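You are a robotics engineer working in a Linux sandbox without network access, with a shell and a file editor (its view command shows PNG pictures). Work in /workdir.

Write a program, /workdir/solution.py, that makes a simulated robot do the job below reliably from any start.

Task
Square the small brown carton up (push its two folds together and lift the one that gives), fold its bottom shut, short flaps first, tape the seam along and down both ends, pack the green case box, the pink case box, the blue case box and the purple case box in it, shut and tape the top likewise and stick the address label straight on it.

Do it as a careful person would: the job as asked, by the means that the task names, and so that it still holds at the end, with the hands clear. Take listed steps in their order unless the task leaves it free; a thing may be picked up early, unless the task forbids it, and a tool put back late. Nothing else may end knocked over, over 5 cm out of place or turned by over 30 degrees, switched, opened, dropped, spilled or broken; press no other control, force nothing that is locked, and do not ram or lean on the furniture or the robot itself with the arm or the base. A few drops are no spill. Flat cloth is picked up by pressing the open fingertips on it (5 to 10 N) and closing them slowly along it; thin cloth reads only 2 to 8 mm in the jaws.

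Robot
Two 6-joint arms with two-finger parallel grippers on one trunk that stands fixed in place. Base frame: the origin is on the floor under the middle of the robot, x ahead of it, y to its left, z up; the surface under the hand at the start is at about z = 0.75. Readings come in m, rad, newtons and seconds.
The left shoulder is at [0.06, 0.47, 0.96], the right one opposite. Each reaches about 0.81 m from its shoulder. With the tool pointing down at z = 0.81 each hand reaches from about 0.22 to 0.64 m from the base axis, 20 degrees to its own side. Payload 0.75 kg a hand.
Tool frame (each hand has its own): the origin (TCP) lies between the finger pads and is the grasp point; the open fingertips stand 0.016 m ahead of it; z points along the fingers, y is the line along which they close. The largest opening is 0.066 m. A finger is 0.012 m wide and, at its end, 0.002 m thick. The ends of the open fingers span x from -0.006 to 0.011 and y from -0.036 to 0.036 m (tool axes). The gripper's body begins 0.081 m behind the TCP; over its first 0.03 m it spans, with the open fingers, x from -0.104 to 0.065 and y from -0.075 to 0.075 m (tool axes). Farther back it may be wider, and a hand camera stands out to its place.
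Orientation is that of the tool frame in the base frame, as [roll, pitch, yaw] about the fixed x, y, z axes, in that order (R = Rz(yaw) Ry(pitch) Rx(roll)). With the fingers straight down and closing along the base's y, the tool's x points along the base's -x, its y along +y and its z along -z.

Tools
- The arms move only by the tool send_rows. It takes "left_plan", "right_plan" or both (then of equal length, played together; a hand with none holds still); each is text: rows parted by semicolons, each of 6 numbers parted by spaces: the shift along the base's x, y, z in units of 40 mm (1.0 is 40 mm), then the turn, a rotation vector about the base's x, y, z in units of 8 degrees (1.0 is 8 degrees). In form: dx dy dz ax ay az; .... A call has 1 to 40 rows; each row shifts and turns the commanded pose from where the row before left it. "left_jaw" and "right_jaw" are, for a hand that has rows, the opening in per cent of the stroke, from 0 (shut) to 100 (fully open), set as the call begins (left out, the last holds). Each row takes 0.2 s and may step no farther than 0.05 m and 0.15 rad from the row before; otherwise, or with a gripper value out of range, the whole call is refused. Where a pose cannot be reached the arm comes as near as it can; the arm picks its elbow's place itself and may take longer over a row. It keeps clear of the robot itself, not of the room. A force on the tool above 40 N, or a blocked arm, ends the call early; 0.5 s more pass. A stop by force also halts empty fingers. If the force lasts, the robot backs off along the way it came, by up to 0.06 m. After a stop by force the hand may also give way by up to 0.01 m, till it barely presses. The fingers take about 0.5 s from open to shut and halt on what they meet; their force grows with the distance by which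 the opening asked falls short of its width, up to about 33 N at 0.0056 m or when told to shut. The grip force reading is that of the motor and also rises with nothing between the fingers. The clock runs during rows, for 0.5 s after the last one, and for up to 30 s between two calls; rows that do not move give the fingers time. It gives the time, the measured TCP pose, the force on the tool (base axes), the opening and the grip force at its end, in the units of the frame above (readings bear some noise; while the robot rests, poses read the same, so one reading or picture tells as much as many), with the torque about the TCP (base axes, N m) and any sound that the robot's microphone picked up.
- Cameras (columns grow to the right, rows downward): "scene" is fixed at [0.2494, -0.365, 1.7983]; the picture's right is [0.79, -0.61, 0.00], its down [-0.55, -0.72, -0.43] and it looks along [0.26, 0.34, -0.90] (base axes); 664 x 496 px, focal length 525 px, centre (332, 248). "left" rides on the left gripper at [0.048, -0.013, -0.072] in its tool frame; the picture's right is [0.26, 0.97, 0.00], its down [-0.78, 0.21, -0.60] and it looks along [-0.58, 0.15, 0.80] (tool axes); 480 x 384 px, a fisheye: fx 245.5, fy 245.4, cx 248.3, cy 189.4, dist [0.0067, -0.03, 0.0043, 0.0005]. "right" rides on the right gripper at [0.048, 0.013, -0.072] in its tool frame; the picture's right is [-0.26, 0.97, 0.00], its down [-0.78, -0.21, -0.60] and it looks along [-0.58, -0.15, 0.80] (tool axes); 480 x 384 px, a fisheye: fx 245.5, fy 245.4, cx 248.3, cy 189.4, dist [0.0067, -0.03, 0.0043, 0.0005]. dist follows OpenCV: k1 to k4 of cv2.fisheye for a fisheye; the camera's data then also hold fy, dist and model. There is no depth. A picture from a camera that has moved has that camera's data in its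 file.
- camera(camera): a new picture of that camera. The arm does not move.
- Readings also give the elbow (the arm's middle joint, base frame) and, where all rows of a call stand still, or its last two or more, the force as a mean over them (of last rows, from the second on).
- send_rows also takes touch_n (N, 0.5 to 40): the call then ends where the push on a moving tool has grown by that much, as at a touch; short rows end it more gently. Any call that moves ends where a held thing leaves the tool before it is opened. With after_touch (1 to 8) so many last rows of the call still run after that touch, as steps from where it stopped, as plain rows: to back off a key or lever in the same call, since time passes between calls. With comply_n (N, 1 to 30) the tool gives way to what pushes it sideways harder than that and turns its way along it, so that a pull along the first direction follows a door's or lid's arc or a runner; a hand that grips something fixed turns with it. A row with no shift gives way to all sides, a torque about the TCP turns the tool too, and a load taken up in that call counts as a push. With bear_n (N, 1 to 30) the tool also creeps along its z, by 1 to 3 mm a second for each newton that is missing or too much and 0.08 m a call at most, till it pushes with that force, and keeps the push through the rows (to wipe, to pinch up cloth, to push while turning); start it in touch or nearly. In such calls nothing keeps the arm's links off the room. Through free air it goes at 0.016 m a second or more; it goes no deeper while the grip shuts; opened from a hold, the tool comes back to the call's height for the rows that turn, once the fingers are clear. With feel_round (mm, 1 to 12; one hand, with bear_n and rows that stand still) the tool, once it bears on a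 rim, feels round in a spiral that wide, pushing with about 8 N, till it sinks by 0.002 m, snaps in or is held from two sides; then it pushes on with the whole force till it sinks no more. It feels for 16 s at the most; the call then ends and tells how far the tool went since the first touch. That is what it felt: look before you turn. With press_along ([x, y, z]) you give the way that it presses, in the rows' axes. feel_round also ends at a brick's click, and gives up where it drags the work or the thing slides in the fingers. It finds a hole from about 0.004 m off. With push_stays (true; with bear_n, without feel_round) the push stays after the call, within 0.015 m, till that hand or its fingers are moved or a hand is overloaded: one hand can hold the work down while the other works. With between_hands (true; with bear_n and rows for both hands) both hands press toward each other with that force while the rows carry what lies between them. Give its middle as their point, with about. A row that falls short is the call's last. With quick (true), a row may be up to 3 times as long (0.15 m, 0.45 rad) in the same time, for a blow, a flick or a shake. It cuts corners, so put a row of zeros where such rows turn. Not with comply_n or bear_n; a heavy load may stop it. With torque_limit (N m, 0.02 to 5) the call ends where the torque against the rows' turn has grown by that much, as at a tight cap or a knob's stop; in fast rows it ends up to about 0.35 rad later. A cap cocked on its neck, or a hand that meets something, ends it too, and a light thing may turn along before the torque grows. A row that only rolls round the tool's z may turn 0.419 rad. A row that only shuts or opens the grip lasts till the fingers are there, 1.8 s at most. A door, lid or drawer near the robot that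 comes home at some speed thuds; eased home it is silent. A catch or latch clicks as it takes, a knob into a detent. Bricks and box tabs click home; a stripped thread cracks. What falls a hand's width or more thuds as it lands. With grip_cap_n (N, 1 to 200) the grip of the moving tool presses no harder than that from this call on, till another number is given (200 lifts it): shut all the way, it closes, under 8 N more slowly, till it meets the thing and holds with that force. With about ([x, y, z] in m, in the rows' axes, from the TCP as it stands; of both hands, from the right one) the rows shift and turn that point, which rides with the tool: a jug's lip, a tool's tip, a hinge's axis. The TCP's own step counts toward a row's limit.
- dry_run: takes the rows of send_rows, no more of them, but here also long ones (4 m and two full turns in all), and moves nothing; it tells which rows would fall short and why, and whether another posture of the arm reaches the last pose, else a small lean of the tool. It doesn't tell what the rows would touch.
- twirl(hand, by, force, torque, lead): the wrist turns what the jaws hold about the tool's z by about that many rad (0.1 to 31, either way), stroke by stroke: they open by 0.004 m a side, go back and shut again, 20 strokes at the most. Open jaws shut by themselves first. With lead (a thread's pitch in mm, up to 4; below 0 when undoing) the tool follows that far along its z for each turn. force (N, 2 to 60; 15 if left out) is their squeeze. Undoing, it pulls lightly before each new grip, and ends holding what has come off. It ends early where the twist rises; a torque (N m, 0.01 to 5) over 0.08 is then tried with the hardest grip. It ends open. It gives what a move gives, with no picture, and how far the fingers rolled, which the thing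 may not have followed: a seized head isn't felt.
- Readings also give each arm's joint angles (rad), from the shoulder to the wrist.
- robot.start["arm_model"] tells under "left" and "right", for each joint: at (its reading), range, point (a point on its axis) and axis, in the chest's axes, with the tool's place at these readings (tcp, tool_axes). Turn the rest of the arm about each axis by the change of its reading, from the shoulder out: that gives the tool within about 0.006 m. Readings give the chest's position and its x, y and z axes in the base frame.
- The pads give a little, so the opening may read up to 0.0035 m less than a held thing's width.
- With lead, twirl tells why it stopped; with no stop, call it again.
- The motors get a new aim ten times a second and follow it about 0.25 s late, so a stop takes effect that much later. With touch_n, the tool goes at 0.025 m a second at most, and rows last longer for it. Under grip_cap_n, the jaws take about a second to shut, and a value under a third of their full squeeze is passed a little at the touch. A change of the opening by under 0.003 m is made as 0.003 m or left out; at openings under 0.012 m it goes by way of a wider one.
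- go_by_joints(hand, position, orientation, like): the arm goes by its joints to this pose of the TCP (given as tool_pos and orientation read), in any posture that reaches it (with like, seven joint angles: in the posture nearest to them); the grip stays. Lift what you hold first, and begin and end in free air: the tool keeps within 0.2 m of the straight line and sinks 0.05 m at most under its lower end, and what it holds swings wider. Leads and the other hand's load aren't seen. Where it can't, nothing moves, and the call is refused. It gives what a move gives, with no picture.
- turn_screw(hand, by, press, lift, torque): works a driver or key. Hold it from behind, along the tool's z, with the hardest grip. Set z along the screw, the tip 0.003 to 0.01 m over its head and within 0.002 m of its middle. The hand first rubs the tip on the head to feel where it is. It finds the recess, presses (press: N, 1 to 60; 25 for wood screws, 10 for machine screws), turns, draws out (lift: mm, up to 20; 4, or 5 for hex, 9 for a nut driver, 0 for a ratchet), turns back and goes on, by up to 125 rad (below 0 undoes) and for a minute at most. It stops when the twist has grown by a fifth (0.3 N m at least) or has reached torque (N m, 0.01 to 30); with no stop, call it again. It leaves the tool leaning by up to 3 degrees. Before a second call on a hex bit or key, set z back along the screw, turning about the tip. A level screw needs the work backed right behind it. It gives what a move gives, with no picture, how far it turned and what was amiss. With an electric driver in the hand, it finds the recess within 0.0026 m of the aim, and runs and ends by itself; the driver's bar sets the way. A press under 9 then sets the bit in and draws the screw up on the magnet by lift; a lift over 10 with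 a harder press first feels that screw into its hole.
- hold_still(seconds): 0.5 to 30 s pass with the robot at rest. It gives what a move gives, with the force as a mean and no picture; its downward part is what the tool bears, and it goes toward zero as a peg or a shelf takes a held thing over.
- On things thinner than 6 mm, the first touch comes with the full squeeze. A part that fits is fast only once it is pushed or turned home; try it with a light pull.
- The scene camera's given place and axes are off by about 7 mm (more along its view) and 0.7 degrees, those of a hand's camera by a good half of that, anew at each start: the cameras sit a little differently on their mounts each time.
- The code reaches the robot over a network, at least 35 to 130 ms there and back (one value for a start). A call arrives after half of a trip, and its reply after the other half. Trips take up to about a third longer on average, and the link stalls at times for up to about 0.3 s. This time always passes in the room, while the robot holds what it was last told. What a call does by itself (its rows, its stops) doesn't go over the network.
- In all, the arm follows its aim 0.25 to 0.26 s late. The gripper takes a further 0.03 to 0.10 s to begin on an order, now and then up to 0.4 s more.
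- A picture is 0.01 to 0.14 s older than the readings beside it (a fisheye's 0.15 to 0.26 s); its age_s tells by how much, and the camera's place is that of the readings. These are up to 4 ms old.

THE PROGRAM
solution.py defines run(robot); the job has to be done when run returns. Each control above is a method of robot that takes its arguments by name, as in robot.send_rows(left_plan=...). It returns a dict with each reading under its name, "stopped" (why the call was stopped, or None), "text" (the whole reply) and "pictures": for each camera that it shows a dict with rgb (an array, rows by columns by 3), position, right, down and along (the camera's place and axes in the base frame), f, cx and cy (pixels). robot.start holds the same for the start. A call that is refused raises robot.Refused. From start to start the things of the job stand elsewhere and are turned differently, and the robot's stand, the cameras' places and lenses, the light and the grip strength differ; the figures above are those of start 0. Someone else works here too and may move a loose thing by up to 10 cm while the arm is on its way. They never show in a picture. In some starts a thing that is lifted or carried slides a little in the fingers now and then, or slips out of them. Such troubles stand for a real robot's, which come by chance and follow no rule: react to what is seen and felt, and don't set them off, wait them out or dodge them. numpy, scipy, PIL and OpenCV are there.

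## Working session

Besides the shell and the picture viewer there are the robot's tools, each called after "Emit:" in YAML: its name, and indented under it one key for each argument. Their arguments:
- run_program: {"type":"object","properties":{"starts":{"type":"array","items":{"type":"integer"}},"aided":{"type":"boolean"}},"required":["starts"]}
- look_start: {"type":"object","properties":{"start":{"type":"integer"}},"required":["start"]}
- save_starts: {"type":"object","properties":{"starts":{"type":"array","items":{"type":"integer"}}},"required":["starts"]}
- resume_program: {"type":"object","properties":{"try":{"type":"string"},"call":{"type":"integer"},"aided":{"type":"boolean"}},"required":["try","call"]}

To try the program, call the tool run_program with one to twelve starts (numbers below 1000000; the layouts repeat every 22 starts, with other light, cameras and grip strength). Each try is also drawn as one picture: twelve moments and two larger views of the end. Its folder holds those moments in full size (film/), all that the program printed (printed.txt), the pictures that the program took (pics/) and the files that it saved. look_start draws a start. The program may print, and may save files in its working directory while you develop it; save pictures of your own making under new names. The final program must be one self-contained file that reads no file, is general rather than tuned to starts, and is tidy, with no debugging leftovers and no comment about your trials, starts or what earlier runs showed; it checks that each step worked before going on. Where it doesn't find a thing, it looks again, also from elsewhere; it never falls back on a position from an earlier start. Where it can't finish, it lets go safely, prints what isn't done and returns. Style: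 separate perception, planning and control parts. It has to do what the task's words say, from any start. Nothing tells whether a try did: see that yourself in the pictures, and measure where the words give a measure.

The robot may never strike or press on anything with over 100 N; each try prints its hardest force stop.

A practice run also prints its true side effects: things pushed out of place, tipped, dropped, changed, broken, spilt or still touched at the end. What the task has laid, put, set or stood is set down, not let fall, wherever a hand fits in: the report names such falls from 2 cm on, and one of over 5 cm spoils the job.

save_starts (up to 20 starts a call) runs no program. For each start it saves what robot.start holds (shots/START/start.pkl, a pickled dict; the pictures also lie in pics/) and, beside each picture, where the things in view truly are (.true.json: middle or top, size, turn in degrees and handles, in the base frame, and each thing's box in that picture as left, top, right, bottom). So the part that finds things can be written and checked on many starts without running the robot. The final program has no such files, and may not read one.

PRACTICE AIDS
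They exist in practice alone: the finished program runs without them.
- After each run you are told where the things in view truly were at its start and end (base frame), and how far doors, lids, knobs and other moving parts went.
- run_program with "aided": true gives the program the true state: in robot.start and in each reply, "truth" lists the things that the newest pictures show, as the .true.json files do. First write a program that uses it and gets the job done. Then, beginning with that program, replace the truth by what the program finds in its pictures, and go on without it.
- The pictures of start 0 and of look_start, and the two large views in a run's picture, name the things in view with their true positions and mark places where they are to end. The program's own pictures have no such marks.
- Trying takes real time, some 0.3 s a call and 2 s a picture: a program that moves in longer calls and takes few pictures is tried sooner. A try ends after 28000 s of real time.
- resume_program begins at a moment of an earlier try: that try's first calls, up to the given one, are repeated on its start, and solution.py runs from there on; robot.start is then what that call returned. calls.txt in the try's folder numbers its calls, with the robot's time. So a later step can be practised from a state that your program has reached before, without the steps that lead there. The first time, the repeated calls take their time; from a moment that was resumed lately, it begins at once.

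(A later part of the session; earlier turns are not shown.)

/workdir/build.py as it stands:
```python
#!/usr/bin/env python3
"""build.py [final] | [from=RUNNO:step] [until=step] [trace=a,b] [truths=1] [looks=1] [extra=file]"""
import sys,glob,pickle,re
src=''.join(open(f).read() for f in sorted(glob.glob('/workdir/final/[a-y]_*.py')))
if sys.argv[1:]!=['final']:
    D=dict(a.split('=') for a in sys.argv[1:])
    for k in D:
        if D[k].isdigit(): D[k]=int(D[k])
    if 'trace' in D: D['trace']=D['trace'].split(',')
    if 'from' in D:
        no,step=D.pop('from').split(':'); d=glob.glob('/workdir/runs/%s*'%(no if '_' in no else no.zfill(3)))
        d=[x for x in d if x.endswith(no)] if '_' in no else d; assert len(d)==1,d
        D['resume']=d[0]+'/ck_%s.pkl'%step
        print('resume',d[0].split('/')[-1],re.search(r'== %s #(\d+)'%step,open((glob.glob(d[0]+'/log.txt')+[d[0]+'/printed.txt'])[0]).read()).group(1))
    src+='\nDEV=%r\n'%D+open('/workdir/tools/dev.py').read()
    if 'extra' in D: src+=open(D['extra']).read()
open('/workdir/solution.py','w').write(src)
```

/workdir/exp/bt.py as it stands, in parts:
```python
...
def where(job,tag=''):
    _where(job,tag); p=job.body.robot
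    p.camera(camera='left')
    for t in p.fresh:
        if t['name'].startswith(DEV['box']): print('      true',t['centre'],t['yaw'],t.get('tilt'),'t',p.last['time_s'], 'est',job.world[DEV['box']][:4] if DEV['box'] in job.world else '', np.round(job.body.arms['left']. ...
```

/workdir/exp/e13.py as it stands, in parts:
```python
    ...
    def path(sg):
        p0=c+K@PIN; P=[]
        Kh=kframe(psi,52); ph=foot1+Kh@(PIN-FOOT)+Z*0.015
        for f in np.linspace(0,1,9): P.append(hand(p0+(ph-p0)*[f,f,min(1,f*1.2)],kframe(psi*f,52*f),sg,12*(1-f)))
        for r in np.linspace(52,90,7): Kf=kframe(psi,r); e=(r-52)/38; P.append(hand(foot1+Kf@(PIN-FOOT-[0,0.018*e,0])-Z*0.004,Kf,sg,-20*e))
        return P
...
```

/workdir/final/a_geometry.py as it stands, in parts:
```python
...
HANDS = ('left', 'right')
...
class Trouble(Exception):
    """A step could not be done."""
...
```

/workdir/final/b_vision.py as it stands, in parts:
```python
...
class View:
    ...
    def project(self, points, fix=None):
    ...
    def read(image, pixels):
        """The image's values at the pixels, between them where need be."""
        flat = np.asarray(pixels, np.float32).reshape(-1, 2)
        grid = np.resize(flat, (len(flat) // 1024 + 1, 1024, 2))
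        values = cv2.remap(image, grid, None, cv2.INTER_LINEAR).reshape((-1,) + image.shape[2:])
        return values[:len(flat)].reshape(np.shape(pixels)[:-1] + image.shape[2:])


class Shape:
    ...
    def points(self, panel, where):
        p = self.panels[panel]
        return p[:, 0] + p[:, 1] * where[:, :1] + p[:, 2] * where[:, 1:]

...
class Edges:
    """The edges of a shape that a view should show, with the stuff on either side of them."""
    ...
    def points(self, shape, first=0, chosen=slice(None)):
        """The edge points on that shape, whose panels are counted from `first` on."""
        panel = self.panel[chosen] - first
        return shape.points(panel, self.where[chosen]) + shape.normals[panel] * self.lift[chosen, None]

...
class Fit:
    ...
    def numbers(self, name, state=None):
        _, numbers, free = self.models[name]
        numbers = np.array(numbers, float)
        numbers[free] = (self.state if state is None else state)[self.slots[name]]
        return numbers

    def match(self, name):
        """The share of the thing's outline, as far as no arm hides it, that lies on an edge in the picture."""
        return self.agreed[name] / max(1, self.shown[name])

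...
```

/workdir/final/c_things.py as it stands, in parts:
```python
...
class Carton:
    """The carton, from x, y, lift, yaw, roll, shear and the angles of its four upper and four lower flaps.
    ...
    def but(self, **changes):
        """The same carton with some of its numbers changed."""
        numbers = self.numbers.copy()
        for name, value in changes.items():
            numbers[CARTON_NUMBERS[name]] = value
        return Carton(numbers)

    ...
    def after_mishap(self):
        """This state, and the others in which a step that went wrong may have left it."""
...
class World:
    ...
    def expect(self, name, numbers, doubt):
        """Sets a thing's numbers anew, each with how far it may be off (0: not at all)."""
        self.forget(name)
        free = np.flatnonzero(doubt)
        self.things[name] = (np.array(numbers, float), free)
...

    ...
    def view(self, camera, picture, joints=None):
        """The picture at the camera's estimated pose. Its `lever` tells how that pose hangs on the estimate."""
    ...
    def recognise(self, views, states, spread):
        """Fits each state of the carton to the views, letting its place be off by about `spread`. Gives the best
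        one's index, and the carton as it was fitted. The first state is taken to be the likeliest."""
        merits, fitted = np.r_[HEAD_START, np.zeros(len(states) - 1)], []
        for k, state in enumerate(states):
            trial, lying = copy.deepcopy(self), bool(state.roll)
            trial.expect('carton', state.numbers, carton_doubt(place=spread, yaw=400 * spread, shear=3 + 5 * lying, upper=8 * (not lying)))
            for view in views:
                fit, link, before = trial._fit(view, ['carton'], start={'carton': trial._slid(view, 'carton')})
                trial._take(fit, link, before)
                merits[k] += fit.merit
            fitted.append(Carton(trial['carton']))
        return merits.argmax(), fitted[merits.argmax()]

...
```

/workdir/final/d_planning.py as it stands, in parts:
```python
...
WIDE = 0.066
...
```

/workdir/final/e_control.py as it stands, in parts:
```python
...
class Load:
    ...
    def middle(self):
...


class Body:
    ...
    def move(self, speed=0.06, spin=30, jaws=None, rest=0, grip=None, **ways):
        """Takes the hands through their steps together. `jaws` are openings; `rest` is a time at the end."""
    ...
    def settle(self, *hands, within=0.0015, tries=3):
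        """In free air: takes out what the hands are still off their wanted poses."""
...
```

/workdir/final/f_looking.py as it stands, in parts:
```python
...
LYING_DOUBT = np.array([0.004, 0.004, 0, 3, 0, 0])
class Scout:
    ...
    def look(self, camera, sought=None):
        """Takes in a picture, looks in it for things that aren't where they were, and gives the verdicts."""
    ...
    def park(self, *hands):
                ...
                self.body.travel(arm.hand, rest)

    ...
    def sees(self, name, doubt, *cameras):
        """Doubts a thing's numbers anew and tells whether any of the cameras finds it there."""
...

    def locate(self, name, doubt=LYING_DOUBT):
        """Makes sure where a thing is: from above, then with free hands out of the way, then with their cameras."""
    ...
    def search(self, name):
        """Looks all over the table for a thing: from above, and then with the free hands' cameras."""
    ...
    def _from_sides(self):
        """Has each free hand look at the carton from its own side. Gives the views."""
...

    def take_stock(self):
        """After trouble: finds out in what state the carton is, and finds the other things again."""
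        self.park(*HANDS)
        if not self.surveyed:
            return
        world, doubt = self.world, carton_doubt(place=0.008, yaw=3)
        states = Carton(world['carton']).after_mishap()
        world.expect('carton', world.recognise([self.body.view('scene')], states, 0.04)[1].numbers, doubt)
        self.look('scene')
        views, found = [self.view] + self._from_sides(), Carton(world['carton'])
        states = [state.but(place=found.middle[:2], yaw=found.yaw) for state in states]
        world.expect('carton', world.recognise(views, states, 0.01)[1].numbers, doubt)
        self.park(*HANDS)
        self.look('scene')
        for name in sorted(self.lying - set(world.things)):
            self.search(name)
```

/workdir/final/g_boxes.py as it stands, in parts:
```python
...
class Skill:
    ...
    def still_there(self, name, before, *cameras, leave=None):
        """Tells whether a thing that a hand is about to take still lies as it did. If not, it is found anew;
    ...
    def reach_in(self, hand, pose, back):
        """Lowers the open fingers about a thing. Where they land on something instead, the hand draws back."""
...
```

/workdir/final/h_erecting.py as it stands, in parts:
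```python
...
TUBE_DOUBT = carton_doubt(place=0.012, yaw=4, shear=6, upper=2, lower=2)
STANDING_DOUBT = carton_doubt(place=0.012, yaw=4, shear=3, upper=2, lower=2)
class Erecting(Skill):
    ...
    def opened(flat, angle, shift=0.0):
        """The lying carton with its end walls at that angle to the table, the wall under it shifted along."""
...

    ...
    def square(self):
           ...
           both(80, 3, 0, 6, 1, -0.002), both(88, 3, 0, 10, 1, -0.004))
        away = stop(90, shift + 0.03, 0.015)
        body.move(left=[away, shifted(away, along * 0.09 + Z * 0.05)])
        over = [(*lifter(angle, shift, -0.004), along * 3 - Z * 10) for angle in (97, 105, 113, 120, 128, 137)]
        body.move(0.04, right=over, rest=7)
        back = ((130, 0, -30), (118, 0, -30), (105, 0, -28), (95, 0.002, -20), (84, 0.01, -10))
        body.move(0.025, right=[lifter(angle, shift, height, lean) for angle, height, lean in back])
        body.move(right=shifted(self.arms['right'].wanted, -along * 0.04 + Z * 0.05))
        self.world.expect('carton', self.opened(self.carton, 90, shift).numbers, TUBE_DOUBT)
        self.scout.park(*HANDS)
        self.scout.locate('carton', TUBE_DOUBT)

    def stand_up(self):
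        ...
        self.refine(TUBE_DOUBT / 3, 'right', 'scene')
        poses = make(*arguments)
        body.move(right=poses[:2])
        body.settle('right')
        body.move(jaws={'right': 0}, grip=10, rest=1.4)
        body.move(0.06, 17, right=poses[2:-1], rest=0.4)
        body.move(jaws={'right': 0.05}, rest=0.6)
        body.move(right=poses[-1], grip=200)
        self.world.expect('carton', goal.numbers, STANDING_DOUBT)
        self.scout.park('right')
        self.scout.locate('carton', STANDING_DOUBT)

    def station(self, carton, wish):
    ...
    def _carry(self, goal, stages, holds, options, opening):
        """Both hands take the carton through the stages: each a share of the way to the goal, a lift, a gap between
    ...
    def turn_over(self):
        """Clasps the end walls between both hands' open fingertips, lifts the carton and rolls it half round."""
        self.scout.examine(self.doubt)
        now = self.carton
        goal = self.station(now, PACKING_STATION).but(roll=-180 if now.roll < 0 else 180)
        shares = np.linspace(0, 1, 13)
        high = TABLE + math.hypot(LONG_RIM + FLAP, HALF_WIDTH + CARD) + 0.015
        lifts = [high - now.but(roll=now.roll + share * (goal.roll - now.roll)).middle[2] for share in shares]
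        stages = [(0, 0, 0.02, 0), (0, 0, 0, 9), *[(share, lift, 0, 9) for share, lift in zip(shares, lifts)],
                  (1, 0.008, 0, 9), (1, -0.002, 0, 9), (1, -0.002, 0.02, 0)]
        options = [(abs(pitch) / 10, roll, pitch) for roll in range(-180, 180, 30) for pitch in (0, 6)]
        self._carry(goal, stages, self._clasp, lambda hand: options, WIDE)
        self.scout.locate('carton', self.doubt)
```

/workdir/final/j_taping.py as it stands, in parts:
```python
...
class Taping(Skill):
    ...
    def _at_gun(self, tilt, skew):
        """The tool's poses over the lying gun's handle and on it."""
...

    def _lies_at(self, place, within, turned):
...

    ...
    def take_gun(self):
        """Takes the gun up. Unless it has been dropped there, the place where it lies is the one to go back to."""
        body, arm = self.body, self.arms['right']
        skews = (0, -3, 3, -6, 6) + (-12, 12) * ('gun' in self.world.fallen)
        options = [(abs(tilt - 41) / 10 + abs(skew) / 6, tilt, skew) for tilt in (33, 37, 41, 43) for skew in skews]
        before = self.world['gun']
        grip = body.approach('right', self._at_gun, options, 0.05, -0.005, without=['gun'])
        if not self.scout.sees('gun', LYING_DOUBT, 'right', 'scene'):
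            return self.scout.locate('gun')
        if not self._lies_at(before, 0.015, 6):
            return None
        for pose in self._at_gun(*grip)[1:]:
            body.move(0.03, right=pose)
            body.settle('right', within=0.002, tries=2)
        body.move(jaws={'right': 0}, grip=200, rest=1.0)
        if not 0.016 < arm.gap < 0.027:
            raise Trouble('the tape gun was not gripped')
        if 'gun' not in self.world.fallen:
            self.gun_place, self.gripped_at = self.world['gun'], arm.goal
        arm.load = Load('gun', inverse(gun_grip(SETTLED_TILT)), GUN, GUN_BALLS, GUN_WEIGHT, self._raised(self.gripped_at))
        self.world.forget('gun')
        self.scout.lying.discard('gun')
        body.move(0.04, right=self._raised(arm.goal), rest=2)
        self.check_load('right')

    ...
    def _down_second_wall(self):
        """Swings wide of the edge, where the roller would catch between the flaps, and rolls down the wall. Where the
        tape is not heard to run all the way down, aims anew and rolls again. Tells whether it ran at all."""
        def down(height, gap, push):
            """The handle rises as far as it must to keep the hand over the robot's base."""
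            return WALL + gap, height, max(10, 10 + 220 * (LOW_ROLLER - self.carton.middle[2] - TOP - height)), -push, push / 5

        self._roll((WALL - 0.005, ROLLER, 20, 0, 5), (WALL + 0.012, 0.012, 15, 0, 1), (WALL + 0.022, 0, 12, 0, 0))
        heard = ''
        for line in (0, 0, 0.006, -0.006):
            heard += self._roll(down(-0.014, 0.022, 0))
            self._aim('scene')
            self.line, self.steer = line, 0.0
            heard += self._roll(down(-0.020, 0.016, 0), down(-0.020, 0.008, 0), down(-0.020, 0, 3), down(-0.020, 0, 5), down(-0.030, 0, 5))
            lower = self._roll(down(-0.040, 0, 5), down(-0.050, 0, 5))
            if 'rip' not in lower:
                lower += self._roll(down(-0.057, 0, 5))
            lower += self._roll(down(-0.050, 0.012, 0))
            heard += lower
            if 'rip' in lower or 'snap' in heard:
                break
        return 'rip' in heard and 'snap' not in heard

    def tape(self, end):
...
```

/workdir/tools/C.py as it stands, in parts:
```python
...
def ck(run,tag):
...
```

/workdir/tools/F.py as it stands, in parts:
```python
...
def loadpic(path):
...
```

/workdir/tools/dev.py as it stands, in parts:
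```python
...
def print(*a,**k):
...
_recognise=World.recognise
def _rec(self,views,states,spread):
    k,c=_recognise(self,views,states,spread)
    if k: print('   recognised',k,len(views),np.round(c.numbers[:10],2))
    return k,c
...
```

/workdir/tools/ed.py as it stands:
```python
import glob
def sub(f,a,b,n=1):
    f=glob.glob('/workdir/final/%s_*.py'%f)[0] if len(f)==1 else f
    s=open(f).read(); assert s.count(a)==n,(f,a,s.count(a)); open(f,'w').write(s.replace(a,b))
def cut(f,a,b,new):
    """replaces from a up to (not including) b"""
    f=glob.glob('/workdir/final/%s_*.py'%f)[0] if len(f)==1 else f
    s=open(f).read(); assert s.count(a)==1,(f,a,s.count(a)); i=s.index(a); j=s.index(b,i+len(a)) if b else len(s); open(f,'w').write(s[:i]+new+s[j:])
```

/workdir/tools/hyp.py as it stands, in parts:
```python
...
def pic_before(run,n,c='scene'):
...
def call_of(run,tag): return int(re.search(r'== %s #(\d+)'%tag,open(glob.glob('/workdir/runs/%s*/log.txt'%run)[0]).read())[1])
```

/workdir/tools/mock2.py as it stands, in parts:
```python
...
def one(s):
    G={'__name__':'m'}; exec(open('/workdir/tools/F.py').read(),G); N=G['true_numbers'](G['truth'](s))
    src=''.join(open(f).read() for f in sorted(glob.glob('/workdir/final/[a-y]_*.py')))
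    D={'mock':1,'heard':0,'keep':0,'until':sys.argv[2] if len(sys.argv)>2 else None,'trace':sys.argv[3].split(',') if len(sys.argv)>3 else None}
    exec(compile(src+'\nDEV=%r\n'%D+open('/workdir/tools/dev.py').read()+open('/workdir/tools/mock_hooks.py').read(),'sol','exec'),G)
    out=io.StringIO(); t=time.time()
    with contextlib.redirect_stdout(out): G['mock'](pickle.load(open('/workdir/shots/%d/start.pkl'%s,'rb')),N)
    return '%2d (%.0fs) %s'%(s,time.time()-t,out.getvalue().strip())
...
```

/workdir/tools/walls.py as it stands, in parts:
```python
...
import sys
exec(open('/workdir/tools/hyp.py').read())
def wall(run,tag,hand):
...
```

```bash
cd /workdir && cat tools/hyp.py | head -30; python3 - <<'EOF'
import sys; sys.path.insert(0,'tools')
from ed import *
sub('f','''    def take_stock(self):''','''    def verify(self, expected, doubt):
        """Takes the hands off the carton and makes sure from above that it is in the expected state, and where."""
        self.world.expect('carton', expected.numbers, doubt)
        self.park(*HANDS)
        if self.world.recognise([self.body.view('scene')], expected.after_mishap(), 0.015)[0]:
            raise Trouble('the carton has not come out as it should')
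        self.locate('carton', doubt)

    def take_stock(self):''')
sub('h','''        self.world.expect('carton', self.opened(self.carton, 90, shift).numbers, TUBE_DOUBT)
        self.scout.park(*HANDS)
        self.scout.locate('carton', TUBE_DOUBT)
''','''        self.scout.verify(self.opened(self.carton, 90, shift), TUBE_DOUBT)
''')
sub('h','''        self.world.expect('carton', goal.numbers, STANDING_DOUBT)
        self.scout.park('right')
        self.scout.locate('carton', STANDING_DOUBT)
''','''        self.scout.verify(goal, STANDING_DOUBT)
''')
sub('h','''        self._carry(goal, stages, self._clasp, lambda hand: options, WIDE)
        self.scout.locate('carton', self.doubt)
''','''        self._carry(goal, stages, self._clasp, lambda hand: options, WIDE)
        self.scout.verify(self.carton, self.doubt)
''')
sub('j','''        if not self.scout.sees('gun', LYING_DOUBT, 'right', 'scene'):
            return self.scout.locate('gun')
        if not self._lies_at(before, 0.015, 6):
            return None
        for pose in self._at_gun(*grip)[1:]:
            body.move(0.03, right=pose)
            body.settle('right', within=0.002, tries=2)
''','''        if not self.still_there('gun', before, 'right', 'scene'):
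            return
        above, near, on = self._at_gun(*grip)
        body.move(0.03, right=near)
        body.settle('right', within=0.002, tries=2)
        if not (self.still_there('gun', self.world['gun'], 'right', 'scene', leave=('right', above)) and self.reach_in('right', on, above)):
            return
''')
EOF
```

```text
import os; os.environ['OMP_NUM_THREADS']='1'
exec(open('/workdir/tools/C.py').read())
def pic_before(run,n,c='scene'):
    d=glob.glob('/workdir/runs/%s*'%run)[0]; cam=[int(l.split()[0]) for l in open(d+'/calls.txt') if l.split()[0].isdigit() and 'camera' in l]
    pics=sorted([f for f in glob.glob(d+'/pics/*.png') if not os.path.basename(f).startswith('000')],key=lambda f:int(os.path.basename(f).split('_')[0])); cam=cam[-len(pics):]
    return [f for k,f in zip(cam,pics) if k<=n and c in os.path.basename(f)][-1]
def call_of(run,tag): return int(re.search(r'== %s #(\d+)'%tag,open(glob.glob('/workdir/runs/%s*/log.txt'%run)[0]).read())[1])
```

```bash
cd /workdir && cat > tools/t_verify.py <<'EOF'
exec(open('/workdir/tools/hyp.py').read())
import multiprocessing as mp, time
def one(a):
    run,tag=a
    try: j=ck(run,tag); n=call_of(run,tag)
    except Exception as e: return None
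    w=j.world; c=Carton(w['carton']); rng=np.random.default_rng(n)
    e=c.but(place=c.middle[:2]+rng.normal(size=2)*0.008,yaw=c.yaw+rng.normal()*2)
    if tag.startswith('square'): e=e.but(shear=0)
    v=w.view('scene',loadpic(pic_before(run,n-1))); t=time.process_time()
    k,f=_recognise(w,[v],e.after_mishap(),0.015)
    return '%s %s k%d sh%.0f %.1fs'%(run[2:],tag,k,f.shear,time.process_time()-t)
jobs=[(os.path.basename(d)+'/',t) for d in sorted(glob.glob('/workdir/runs/10[01]_*')+glob.glob('/workdir/runs/09[46]_*')) for t in ('square','stand','flip')]
jobs=[(r,t) for r,t in jobs]
import builtins
_g=glob.glob
glob.glob=lambda p:_g(p.replace('/*/','/').replace('/*','') if re.search(r'start\d+/\*($|/)',p) and not p.endswith('png') else p)
with mp.Pool(4) as p: R=[r for r in p.map(one,jobs) if r]
print(len(R)); print([r for r in R if ' k0' not in r]); print(R[:6])
EOF
nproc; time python3 tools/t_verify.py 2>&1 | tail
```

```text
2
51
['4_start7/ flip k3 sh-3 1.2s', '6_start6/ stand k6 sh0 1.2s', '1_start13/ square k2 sh-88 0.3s', '1_start13/ stand k2 sh-88 0.4s']
['4_start4/ square k0 sh2 0.7s', '4_start4/ stand k0 sh-1 1.6s', '4_start4/ flip k0 sh2 1.2s', '4_start7/ square k0 sh-2 0.7s', '4_start7/ stand k0 sh0 1.6s', '4_start7/ flip k3 sh-3 1.2s']
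real	0m25.670s
user	0m48.695s
sys	0m0.640s
```

```bash
cd /workdir && python3 - <<'EOF'
import sys; sys.path.insert(0,'tools')
from ed import *
sub('c','''Gives the best
        one's index, and the carton as it was fitted. The first state is taken to be the likeliest."""''','''Gives the best
        one's index, and all of them as they were fitted. The first state is taken to be the likeliest."""''')
sub('c',"return merits.argmax(), fitted[merits.argmax()]","return merits.argmax(), fitted")
cut('f',"        world.expect('carton', world.recognise([self.body.view('scene')], states, 0.04)","        self.park(*HANDS)\n        self.look('scene')\n        for name",'''        views = [self.body.view('scene')]
        best, fitted = world.recognise(views, states, 0.04)
        world.expect('carton', fitted[best].numbers, doubt)
        states = [state.but(place=found.middle[:2], yaw=found.yaw) for state, found in zip(states, fitted)]
        best, fitted = world.recognise(views + self._from_sides(), states, 0.01)
        world.expect('carton', fitted[best].numbers, doubt)
''')
sub('tools/dev.py',"np.round(c.numbers[:10],2)","np.round(c[k].numbers[:10],2)")
sub('tools/t_verify.py',"f.shear","f[k].shear")
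EOF
sed -n '/def take_stock/,$p' final/f_looking.py; grep -n "recognise" tools/mock2.py; cat > /tmp/t.py <<'EOF'
exec(open('/workdir/tools/hyp.py').read())
for run,tag,nxt in (('094_start7','flip','green'),('096_start6','stand','bottom_short')):
    j=ck(run,tag); n=call_of(run,tag); w=j.world; c=Carton(w['carton'])
    v=w.view('scene',loadpic(pic_before(run,n-1)))
    for s in (0.015,0.04):
        k,f=_recognise(w,[v],c.after_mishap(),s); print(run,s,k,np.round(f[0].numbers[:6]-c.numbers[:6],3))
EOF
python3 /tmp/t.py
```

```text
    def take_stock(self):
        """After trouble: finds out in what state the carton is, and finds the other things again."""
        self.park(*HANDS)
        if not self.surveyed:
            return
        world, doubt = self.world, carton_doubt(place=0.008, yaw=3)
        states = Carton(world['carton']).after_mishap()
        views = [self.body.view('scene')]
        best, fitted = world.recognise(views, states, 0.04)
        world.expect('carton', fitted[best].numbers, doubt)
        states = [state.but(place=found.middle[:2], yaw=found.yaw) for state, found in zip(states, fitted)]
        best, fitted = world.recognise(views + self._from_sides(), states, 0.01)
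        world.expect('carton', fitted[best].numbers, doubt)
        self.park(*HANDS)
        self.look('scene')
        for name in sorted(self.lying - set(world.things)):
            self.search(name)

094_start7 0.015 3 [ 0.009 -0.002  0.    -0.277  0.    -0.043]
094_start7 0.04 3 [ 0.008 -0.002  0.    -0.33   0.     0.137]
096_start6 0.015 0 [-0.    -0.     0.    -0.03   0.     0.129]
096_start6 0.04 6 [ 0.002  0.     0.     0.976  0.    -0.376]
```

```bash
cd /workdir && cat > /tmp/t.py <<'EOF'
exec(open('/workdir/tools/hyp.py').read())
run,tag='094_start7','flip'
j=ck(run,tag); n=call_of(run,tag); w=j.world; c=Carton(w['carton'])
v=w.view('scene',loadpic(pic_before(run,n-1))); print(np.round(c.numbers,2))
k,f=_recognise(w,[v],c.after_mishap(),0.015); ims=[]
for s in (c,f[0],f[3]):
    img=np.ascontiguousarray(v.rgb[...,::-1]); e=Edges(v,s.shape,v.fix); q=v.project(c.middle)
    img=cv2.resize(img,None,fx=2,fy=2,interpolation=cv2.INTER_CUBIC)
    for p in v.project(e.points(s.shape)): cv2.circle(img,tuple(np.round((p*2+.5)*8).astype(int)),8,(0,0,255),-1,cv2.LINE_AA,3)
    ims.append(cv2.getRectSubPix(img,(420,420),tuple(q*2))); print(np.round(s.numbers,2))
cv2.imwrite('view/a.png',np.hstack(ims))
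EOF
python3 /tmp/t.py
```

```text
[ 0.4   0.06  0.    0.95  0.    2.32  0.62 -1.37  0.02  0.98 90.   90.   90.   90.  ]
[ 0.4   0.06  0.    0.95  0.    2.32  0.62 -1.37  0.02  0.98 90.   90.   90.   90.  ]
[ 0.41  0.05  0.    0.67  0.    2.28 -0.8  -3.39  2.06  6.69 90.   90.   90.   90.  ]
[ 0.44  0.06  0.    2.5  90.   -2.71 90.   90.   90.   90.    0.62  0.98  0.02 -1.37]
```

View /workdir/view/a.png

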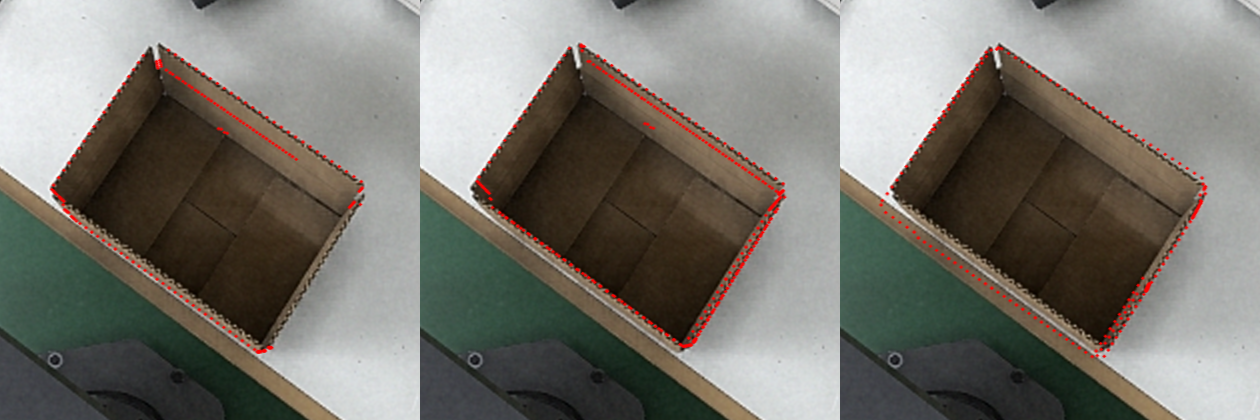

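```bash
cd /workdir && cat > tools/rips.py <<'EOF'
import sys,re,glob
for d in sorted(sum([glob.glob('/workdir/runs/%s_start*'%r) for r in sys.argv[1:]],[])):
    L=open(d+'/log.txt').read().split('\n'); last=0; ev=[]
    cams={int(l.split()[0]) for l in open(d+'/calls.txt') if 'camera' in l and l.split()[0].isdigit()}
    for l in L:
        m=re.match(r'== (\S+) #(\d+)',l)
        if m:
            if re.match(r'(bottom|top)_tape',m[1]):
                e=dict(ev); print(d.split('/')[-1][:3],d.split('start')[-1].rjust(2),m[1][:1]+m[1][-1].strip('e').ljust(1),''.join('c' if k in cams else e.get(k,'.') for k in range(last+1,int(m[2]))))
            last=int(m[2]); ev=[]
        m=re.match(r'\s+#(\d+) heard (.*)',l)
        if m: ev.append((int(m[1]),'B' if 'rip' in m[2] and 'snap' in m[2] else 'r' if 'rip' in m[2] else 'S' if 'snap' in m[2] else '?'))
EOF
python3 tools/rips.py 100 101
```

```text
100  1 b  .c...c...c.c.....rr..r...rr..........rrrr.....c.c...r..r..S....
100  1 t  .c.....c..c.c.....rrr....rrr........rrrrr....c.c..r.r.r..S....
100 10 b  .c.....c..c.c.r..rr...rrr..........rrrr.....c.c..r..r...S....
100 10 t  .c.....c..c.c....r.r.r...rrr..........rrrr.....c.c..r...r..S....
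100  2 b  .c...c...c.c.....r.r....rrr.........rrrr.....c.c..r.r.r..S....
100  2 t  .c.....c..c.c.....rrr....rrr..........rrrrr....c.c..r..rB..S....
100  2 t2 ...c...c..c.c.....rrr....rrr.......rrrrr....c.c..rr..r..S....
100  3 b  .c.....c...c.c..r..rr...rrr........rrrr.....c.c..r..r...S....
100  3 t  .c...c..c.c.....rBr....rrr........rrrrr....c.c..r..r...S....
101 11 b  .c.....c...c.c.....rr.....rrr........rrrr.....c.c..r..r...S....
101 11 t  .c...c..c.c..r.r.....rr..........Srr.....c.c......B..S....
101 11 t2 ....c....c..c.c..rBBr....rr............S.......c.c.....r...S....
101 11 t3 ....c...c..c.c....r.r....rrr..........rrrr.....c.c..r........c.c...........c.c...........c.c..........S....
101 13 b  .c.....c..c.c..r.r.r...rrr..........rrrr.....c.c..r..r...S....
101 13 t  .c.....c..c.c....r.r.r...rrr.........rrrrr....c.c..r..r...S....
101 14 b  .c..c...c.c.r..rr...rrr........rrrr.....c.c...r.......c.c...........c.c...........c.c..........S....
101 14 b2 .c...c...c.c.....rr.r...rrr..........rrrr.....c.c...r.r...S....
101 14 t  .c...c..c.c.....rrr....rrr.......rrrr.....c.c..r.r.r..S....
101 15 b  .c...c...c.c.....rr.r...rrr........rrrr.....c.c..r..r...S....
101 15 t  .c.....c..c.c.....rr.r...rrr..........rrrr.....c.c..r..rB..S....
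101 15 t2 ...c...c..c.c.....rrr....rrr..........rrrr.....c.c...r..r..S....
101 16 b  .c...c...c.c...r.r....rrr.........rrrr.....c.c..r..r...S....
101 16 t  .c....c..c.c..rrr....rrr........rrrr.....c.c...r.......c.c...........c.c...........c.c..........S....
101 16 t2 .c...c..c.c.....rrr....rrr.......rrrr.....c.c....rr...S....
```

```bash
cd /workdir && python3 - <<'EOF'
import sys; sys.path.insert(0,'tools')
from ed import *
sub('j','''            heard += lower
            if 'rip' in lower or 'snap' in heard:
                break
        return 'rip' in heard and 'snap' not in heard
''','''            heard += lower
            if 'rip' in lower or 'snap' in heard:
                return 'rip' in lower
        return 'rip' in heard
''')
EOF
python3 tools/mock2.py 12-13 2>&1 | tail -5; ./build.py troubles=10
```

```text
126 84 12 (26s)  long_flaps:2212 r reach -2.4; long_flaps:2214 r reach 2.6; take:2502 l feeder -1.8; take:2505 l feeder -20.0
```

Emit:
run_program:
  starts: [12,17,18,19,20,21]
  aided: true

```text
start 12: the program ran to its end; ended at 1631 s after 865 calls; force stops 1, the hardest at 40 N; side effects: none; picture: runs/105_start12/film.png
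truly, at the start (base frame, m): green case box middle [0.321, 0.163, 0.769], turned 154.0 degrees; small brown carton inside top [0.424, -0.045, 0.838], turned -100.0 degrees; pink case box middle [0.347, 0.341, 0.769], turned 16.0 degrees; blue case box middle [0.507, 0.17, 0.769], turned -122.0 degrees; purple case box middle [0.644, -0.156, 0.769], turned 162.0 degrees; address label middle [0.654, 0.166, 0.825], turned -104.0 degrees; small brown carton front bottom flap middle [0.375, -0.037, 0.752], turned to 0.0 degrees (shut 90.0, open 0.0); small brown carton back bottom flap middle [0.345, -0.204, 0.762], turned to 0.0 degrees (shut 90.0, open 0.0); small brown carton left bottom flap middle [0.385, -0.003, 0.759], turned to 0.0 degrees (shut 90.0, open 0.0); small brown carton back wall middle [0.438, -0.22, 0.762], turned to 178.0 degrees (shut 90.0, open 0.0); small brown carton left wall middle [0.474, -0.019, 0.759], turned to 2.0 degrees (shut 90.0, open 0.0); small brown carton front top flap middle [0.56, -0.07, 0.752], turned to 0.0 degrees (shut 90.0, open 0.0); small brown carton left top flap middle [0.562, -0.035, 0.759], turned to 0.0 degrees (shut 90.0, open 0.0); small brown carton back top flap middle [0.53, -0.237, 0.762], turned to 0.0 degrees (shut 90.0, open 0.0); red tape gun middle [0.449, -0.453, 0.779], turned 5.0 degrees; label feeder middle [0.679, 0.159, 0.787], turned -104.0 degrees
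truly, at the end (base frame, m): small brown carton middle [0.481, -0.082, 0.802], turned -34.0 degrees; address label middle [0.413, -0.19, 0.855], turned -124.0 degrees; red tape gun middle [0.448, -0.451, 0.779], turned 8.0 degrees
truly, parts that move: small brown carton front bottom flap turns from 90 (shut) to 0 (open) degrees: 0 at the start, 0 to 90.3 on the way, 90 at the end; small brown carton back bottom flap turns from 90 (shut) to 0 (open) degrees: 0 at the start, -2.8 to 90.3 on the way, 90 at the end; small brown carton left bottom flap turns from 90 (shut) to 0 (open) degrees: 0 at the start, 0 to 136.7 on the way, 89.7 at the end; small brown carton back wall turns from 90 (shut) to 0 (open) degrees: 178 at the start, 45 to 178 on the way, 92.2 at the end; small brown carton left wall turns from 90 (shut) to 0 (open) degrees: 2 at the start, 2 to 135 on the way, 87.8 at the end; small brown carton front top flap turns from 90 (shut) to 0 (open) degrees: 0 at the start, -0.4 to 90.3 on the way, 90.2 at the end; small brown carton left top flap turns from 90 (shut) to 0 (open) degrees: 0 at the start, 0 to 124.1 on the way, 90 at the end; small brown carton back top flap turns from 90 (shut) to 0 (open) degrees: 0 at the start, 0 to 90.3 on the way, 90.3 at the end
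Trouble at "square": the carton has not come out as it should
Trouble at "blue": stopped in row 5 (left hand): the held thing left the tool; the commanded pose is now the measured one
Trouble at "gun back": stopped in row 4 (right hand): the force on the tool passed its limit at 40 N (the readings are from after the stop); the commanded pose is now the measured one
END #865 t1631 skew 0.2

start 17: the program ran to its end; ended at 1664 s after 873 calls; force stops 0; side effects: none; picture: runs/105_start17/film.png
truly, at the start (base frame, m): green case box middle [0.477, 0.099, 0.769], turned 101.0 degrees; small brown carton inside top [0.38, -0.095, 0.838], turned -95.0 degrees; pink case box middle [0.351, 0.094, 0.769], turned -13.0 degrees; blue case box middle [0.623, -0.092, 0.769], turned 108.0 degrees; purple case box middle [0.674, -0.346, 0.769], turned 163.0 degrees; address label middle [0.595, 0.199, 0.825], turned -118.0 degrees; small brown carton back bottom flap middle [0.316, -0.26, 0.762], turned to 0.0 degrees (shut 90.0, open 0.0); small brown carton back wall middle [0.41, -0.269, 0.762], turned to 178.0 degrees (shut 90.0, open 0.0); small brown carton front bottom flap middle [0.331, -0.091, 0.752], turned to 0.0 degrees (shut 90.0, open 0.0); small brown carton back top flap middle [0.503, -0.277, 0.762], turned to 0.0 degrees (shut 90.0, open 0.0); small brown carton left bottom flap middle [0.338, -0.056, 0.759], turned to 0.0 degrees (shut 90.0, open 0.0); small brown carton left wall middle [0.427, -0.064, 0.759], turned to 2.0 degrees (shut 90.0, open 0.0); small brown carton front top flap middle [0.518, -0.107, 0.752], turned to 0.0 degrees (shut 90.0, open 0.0); small brown carton left top flap middle [0.517, -0.072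, 0.759], turned to 0.0 degrees (shut 90.0, open 0.0); red tape gun middle [0.499, -0.503, 0.779], turned 5.0 degrees
truly, at the end (base frame, m): small brown carton middle [0.478, -0.091, 0.802], turned -36.0 degrees; address label middle [0.403, -0.196, 0.855], turned -126.0 degrees
truly, parts that move: small brown carton back bottom flap turns from 90 (shut) to 0 (open) degrees: 0 at the start, -3 to 90.3 on the way, 90 at the end; small brown carton back wall turns from 90 (shut) to 0 (open) degrees: 178 at the start, 45 to 178 on the way, 92.2 at the end; small brown carton front bottom flap turns from 90 (shut) to 0 (open) degrees: 0 at the start, 0 to 90.3 on the way, 90 at the end; small brown carton back top flap turns from 90 (shut) to 0 (open) degrees: 0 at the start, -0.1 to 90.3 on the way, 90.3 at the end; small brown carton left bottom flap turns from 90 (shut) to 0 (open) degrees: 0 at the start, 0 to 136.4 on the way, 89.7 at the end; small brown carton left wall turns from 90 (shut) to 0 (open) degrees: 2 at the start, 2 to 135 on the way, 87.8 at the end; small brown carton front top flap turns from 90 (shut) to 0 (open) degrees: 0 at the start, -1.5 to 90.3 on the way, 90.2 at the end; small brown carton left top flap turns from 90 (shut) to 0 (open) degrees: 0 at the start, 0 to 124.9 on the way, 90 at the end
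END #873 t1663 skew -0.2

start 18: the program ran to its end; ended at 1544 s after 809 calls; force stops 0; side effects: none; picture: runs/105_start18/film.png
truly, at the start (base frame, m): small brown carton middle [0.413, -0.051, 0.752], turned -89.0 degrees; green case box middle [0.315, 0.153, 0.769], turned -59.0 degrees; small brown carton inside top [0.369, -0.052, 0.838], turned -89.0 degrees; pink case box middle [0.319, 0.289, 0.769], turned 113.0 degrees; blue case box middle [0.426, 0.177, 0.769], turned 79.0 degrees; purple case box middle [0.669, -0.143, 0.769], turned -80.0 degrees; address label middle [0.655, 0.132, 0.825], turned -63.0 degrees; small brown carton left wall middle [0.413, -0.016, 0.759], turned to 2.0 degrees (shut 90.0, open 0.0); small brown carton left bottom flap middle [0.323, -0.017, 0.759], turned to 0.0 degrees (shut 90.0, open 0.0); small brown carton front bottom flap middle [0.319, -0.052, 0.752], turned to 0.0 degrees (shut 90.0, open 0.0); small brown carton left top flap middle [0.503, -0.015, 0.759], turned to 0.0 degrees (shut 90.0, open 0.0); small brown carton back bottom flap middle [0.322, -0.222, 0.762], turned to 0.0 degrees (shut 90.0, open 0.0); small brown carton front top flap middle [0.507, -0.05, 0.752], turned to 0.0 degrees (shut 90.0, open 0.0); small brown carton back wall middle [0.416, -0.221, 0.762], turned to 178.0 degrees (shut 90.0, open 0.0); label feeder middle [0.678, 0.144, 0.787], turned -63.0 degrees; small brown carton back top flap middle [0.509, -0.22, 0.762], turned to 0.0 degrees (shut 90.0, open 0.0)
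truly, at the end (base frame, m): small brown carton middle [0.479, -0.087, 0.802], turned -37.0 degrees; address label middle [0.4, -0.192, 0.855], turned -128.0 degrees; red tape gun middle [0.451, -0.442, 0.779], turned 6.0 degrees
truly, parts that move: small brown carton left wall turns from 90 (shut) to 0 (open) degrees: 2 at the start, 2 to 135 on the way, 87.8 at the end; small brown carton left bottom flap turns from 90 (shut) to 0 (open) degrees: 0 at the start, 0 to 135.8 on the way, 89.7 at the end; small brown carton front bottom flap turns from 90 (shut) to 0 (open) degrees: 0 at the start, 0 to 90.3 on the way, 90 at the end; small brown carton left top flap turns from 90 (shut) to 0 (open) degrees: 0 at the start, 0 to 124.4 on the way, 90 at the end; small brown carton back bottom flap turns from 90 (shut) to 0 (open) degrees: 0 at the start, -3.7 to 90.3 on the way, 90 at the end; small brown carton front top flap turns from 90 (shut) to 0 (open) degrees: 0 at the start, 0 to 90.3 on the way, 90.2 at the end; small brown carton back wall turns from 90 (shut) to 0 (open) degrees: 178 at the start, 45 to 178 on the way, 92.2 at the end; small brown carton back top flap turns from 90 (shut) to 0 (open) degrees: 0 at the start, -0.6 to 90.3 on the way, 90.2 at the end
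END #809 t1543 skew -0.8

start 19: the program ran to its end; ended at 1568 s after 851 calls; force stops 0; side effects: none; picture: runs/105_start19/film.png
truly, at the start (base frame, m): small brown carton middle [0.43, -0.235, 0.752], turned -90.0 degrees; green case box middle [0.637, -0.144, 0.769], turned -103.0 degrees; small brown carton inside top [0.385, -0.235, 0.838], turned -90.0 degrees; pink case box middle [0.326, 0.017, 0.769], turned -121.0 degrees; blue case box middle [0.474, 0.044, 0.769], turned -118.0 degrees; purple case box middle [0.651, -0.359, 0.769], turned -3.0 degrees; address label middle [0.575, 0.01, 0.825], turned -90.0 degrees; small brown carton left bottom flap middle [0.34, -0.2, 0.759], turned to 0.0 degrees (shut 90.0, open 0.0); small brown carton front bottom flap middle [0.336, -0.235, 0.752], turned to 0.0 degrees (shut 90.0, open 0.0); small brown carton left wall middle [0.43, -0.2, 0.759], turned to 2.0 degrees (shut 90.0, open 0.0); small brown carton back bottom flap middle [0.336, -0.405, 0.762], turned to 0.0 degrees (shut 90.0, open 0.0); small brown carton back wall middle [0.43, -0.405, 0.762], turned to 178.0 degrees (shut 90.0, open 0.0); small brown carton left top flap middle [0.52, -0.2, 0.759], turned to 0.0 degrees (shut 90.0, open 0.0); small brown carton front top flap middle [0.524, -0.235, 0.752], turned to 0.0 degrees (shut 90.0, open 0.0); small brown carton back top flap middle [0.524, -0.405, 0.762], turned to 0.0 degrees (shut 90.0, open 0.0); label feeder middle [0.601, 0.01, 0.787], turned -90.0 degrees
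truly, at the end (base frame, m): small brown carton middle [0.477, -0.09, 0.802], turned -36.0 degrees; address label middle [0.406, -0.195, 0.855], turned -126.0 degrees
truly, parts that move: small brown carton left bottom flap turns from 90 (shut) to 0 (open) degrees: 0 at the start, 0 to 136 on the way, 89.7 at the end; small brown carton front bottom flap turns from 90 (shut) to 0 (open) degrees: 0 at the start, 0 to 90.3 on the way, 90 at the end; small brown carton left wall turns from 90 (shut) to 0 (open) degrees: 2 at the start, 2 to 135 on the way, 87.8 at the end; small brown carton back bottom flap turns from 90 (shut) to 0 (open) degrees: 0 at the start, -6.3 to 90.3 on the way, 90 at the end; small brown carton back wall turns from 90 (shut) to 0 (open) degrees: 178 at the start, 45 to 178 on the way, 92.2 at the end; small brown carton left top flap turns from 90 (shut) to 0 (open) degrees: 0 at the start, 0 to 120.3 on the way, 90 at the end; small brown carton front top flap turns from 90 (shut) to 0 (open) degrees: 0 at the start, -0.4 to 90.3 on the way, 90.2 at the end; small brown carton back top flap turns from 90 (shut) to 0 (open) degrees: 0 at the start, -20.9 to 90.3 on the way, 90.2 at the end
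END #851 t1568 skew 0.2

start 20: the program ran to its end; ended at 1606 s after 831 calls; force stops 0; side effects: none; picture: runs/105_start20/film.png
truly, at the start (base frame, m): green case box middle [0.603, -0.073, 0.769], turned -84.0 degrees; small brown carton inside top [0.382, -0.193, 0.838], turned -83.0 degrees; pink case box middle [0.295, 0.065, 0.769], turned 91.0 degrees; blue case box middle [0.377, 0.007, 0.769], turned 85.0 degrees; purple case box middle [0.615, -0.221, 0.769], turned -99.0 degrees; address label middle [0.566, 0.077, 0.825], turned -62.0 degrees; small brown carton left bottom flap middle [0.333, -0.163, 0.759], turned to 0.0 degrees (shut 90.0, open 0.0); small brown carton front bottom flap middle [0.333, -0.198, 0.752], turned to 0.0 degrees (shut 90.0, open 0.0); small brown carton left wall middle [0.423, -0.152, 0.759], turned to 2.0 degrees (shut 90.0, open 0.0); small brown carton left top flap middle [0.512, -0.142, 0.759], turned to 0.0 degrees (shut 90.0, open 0.0); small brown carton back bottom flap middle [0.353, -0.367, 0.762], turned to 0.0 degrees (shut 90.0, open 0.0); small brown carton back wall middle [0.446, -0.356, 0.762], turned to 178.0 degrees (shut 90.0, open 0.0); small brown carton front top flap middle [0.52, -0.176, 0.752], turned to 0.0 degrees (shut 90.0, open 0.0); small brown carton back top flap middle [0.54, -0.345, 0.762], turned to 0.0 degrees (shut 90.0, open 0.0); label feeder middle [0.589, 0.09, 0.787], turned -62.0 degrees
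truly, at the end (base frame, m): small brown carton middle [0.479, -0.084, 0.802], turned -34.0 degrees; address label middle [0.408, -0.193, 0.855], turned -126.0 degrees; red tape gun middle [0.395, -0.594, 0.779], turned 6.0 degrees
truly, parts that move: small brown carton left bottom flap turns from 90 (shut) to 0 (open) degrees: 0 at the start, 0 to 135.3 on the way, 89.7 at the end; small brown carton front bottom flap turns from 90 (shut) to 0 (open) degrees: 0 at the start, 0 to 90.3 on the way, 90 at the end; small brown carton left wall turns from 90 (shut) to 0 (open) degrees: 2 at the start, 2 to 135 on the way, 87.9 at the end; small brown carton left top flap turns from 90 (shut) to 0 (open) degrees: 0 at the start, 0 to 127.9 on the way, 90 at the end; small brown carton back bottom flap turns from 90 (shut) to 0 (open) degrees: 0 at the start, -2.9 to 90.3 on the way, 90 at the end; small brown carton back wall turns from 90 (shut) to 0 (open) degrees: 178 at the start, 45 to 178 on the way, 92.1 at the end; small brown carton front top flap turns from 90 (shut) to 0 (open) degrees: 0 at the start, -0.9 to 90.3 on the way, 90.2 at the end; small brown carton back top flap turns from 90 (shut) to 0 (open) degrees: 0 at the start, -3.6 to 90.3 on the way, 90.2 at the end
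END #831 t1606 skew -1.5

start 21: the program ran to its end; ended at 1568 s after 816 calls; force stops 0; side effects: none; picture: runs/105_start21/film.png
truly, at the start (base frame, m): green case box middle [0.419, 0.154, 0.769], turned -12.0 degrees; small brown carton inside top [0.394, -0.045, 0.838], turned -92.0 degrees; pink case box middle [0.45, 0.256, 0.769], turned 90.0 degrees; blue case box middle [0.645, 0.072, 0.769], turned 144.0 degrees; purple case box middle [0.649, -0.115, 0.769], turned -88.0 degrees; address label middle [0.624, 0.215, 0.825], turned -100.0 degrees; small brown carton front bottom flap middle [0.345, -0.044, 0.752], turned to 0.0 degrees (shut 90.0, open 0.0); small brown carton left bottom flap middle [0.35, -0.009, 0.759], turned to 0.0 degrees (shut 90.0, open 0.0); small brown carton back bottom flap middle [0.34, -0.214, 0.762], turned to 0.0 degrees (shut 90.0, open 0.0); small brown carton left wall middle [0.44, -0.011, 0.759], turned to 2.0 degrees (shut 90.0, open 0.0); small brown carton back wall middle [0.434, -0.216, 0.762], turned to 178.0 degrees (shut 90.0, open 0.0); small brown carton left top flap middle [0.53, -0.014, 0.759], turned to 0.0 degrees (shut 90.0, open 0.0); small brown carton front top flap middle [0.532, -0.049, 0.752], turned to 0.0 degrees (shut 90.0, open 0.0); small brown carton back top flap middle [0.528, -0.219, 0.762], turned to 0.0 degrees (shut 90.0, open 0.0)
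truly, at the end (base frame, m): small brown carton middle [0.486, -0.089, 0.802], turned -37.0 degrees; address label middle [0.412, -0.193, 0.855], turned -126.0 degrees; red tape gun middle [0.452, -0.446, 0.779], turned 8.0 degrees
truly, parts that move: small brown carton front bottom flap turns from 90 (shut) to 0 (open) degrees: 0 at the start, 0 to 90.3 on the way, 90 at the end; small brown carton left bottom flap turns from 90 (shut) to 0 (open) degrees: 0 at the start, 0 to 137.1 on the way, 89.7 at the end; small brown carton back bottom flap turns from 90 (shut) to 0 (open) degrees: 0 at the start, -1.4 to 90.3 on the way, 90 at the end; small brown carton left wall turns from 90 (shut) to 0 (open) degrees: 2 at the start, 2 to 135 on the way, 87.8 at the end; small brown carton back wall turns from 90 (shut) to 0 (open) degrees: 178 at the start, 45 to 178 on the way, 92.2 at the end; small brown carton left top flap turns from 90 (shut) to 0 (open) degrees: 0 at the start, 0 to 121.3 on the way, 90 at the end; small brown carton front top flap turns from 90 (shut) to 0 (open) degrees: 0 at the start, -0.3 to 90.3 on the way, 90.2 at the end; small brown carton back top flap turns from 90 (shut) to 0 (open) degrees: 0 at the start, -1.7 to 90.3 on the way, 90.3 at the end
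END #816 t1568 skew 0.8
```

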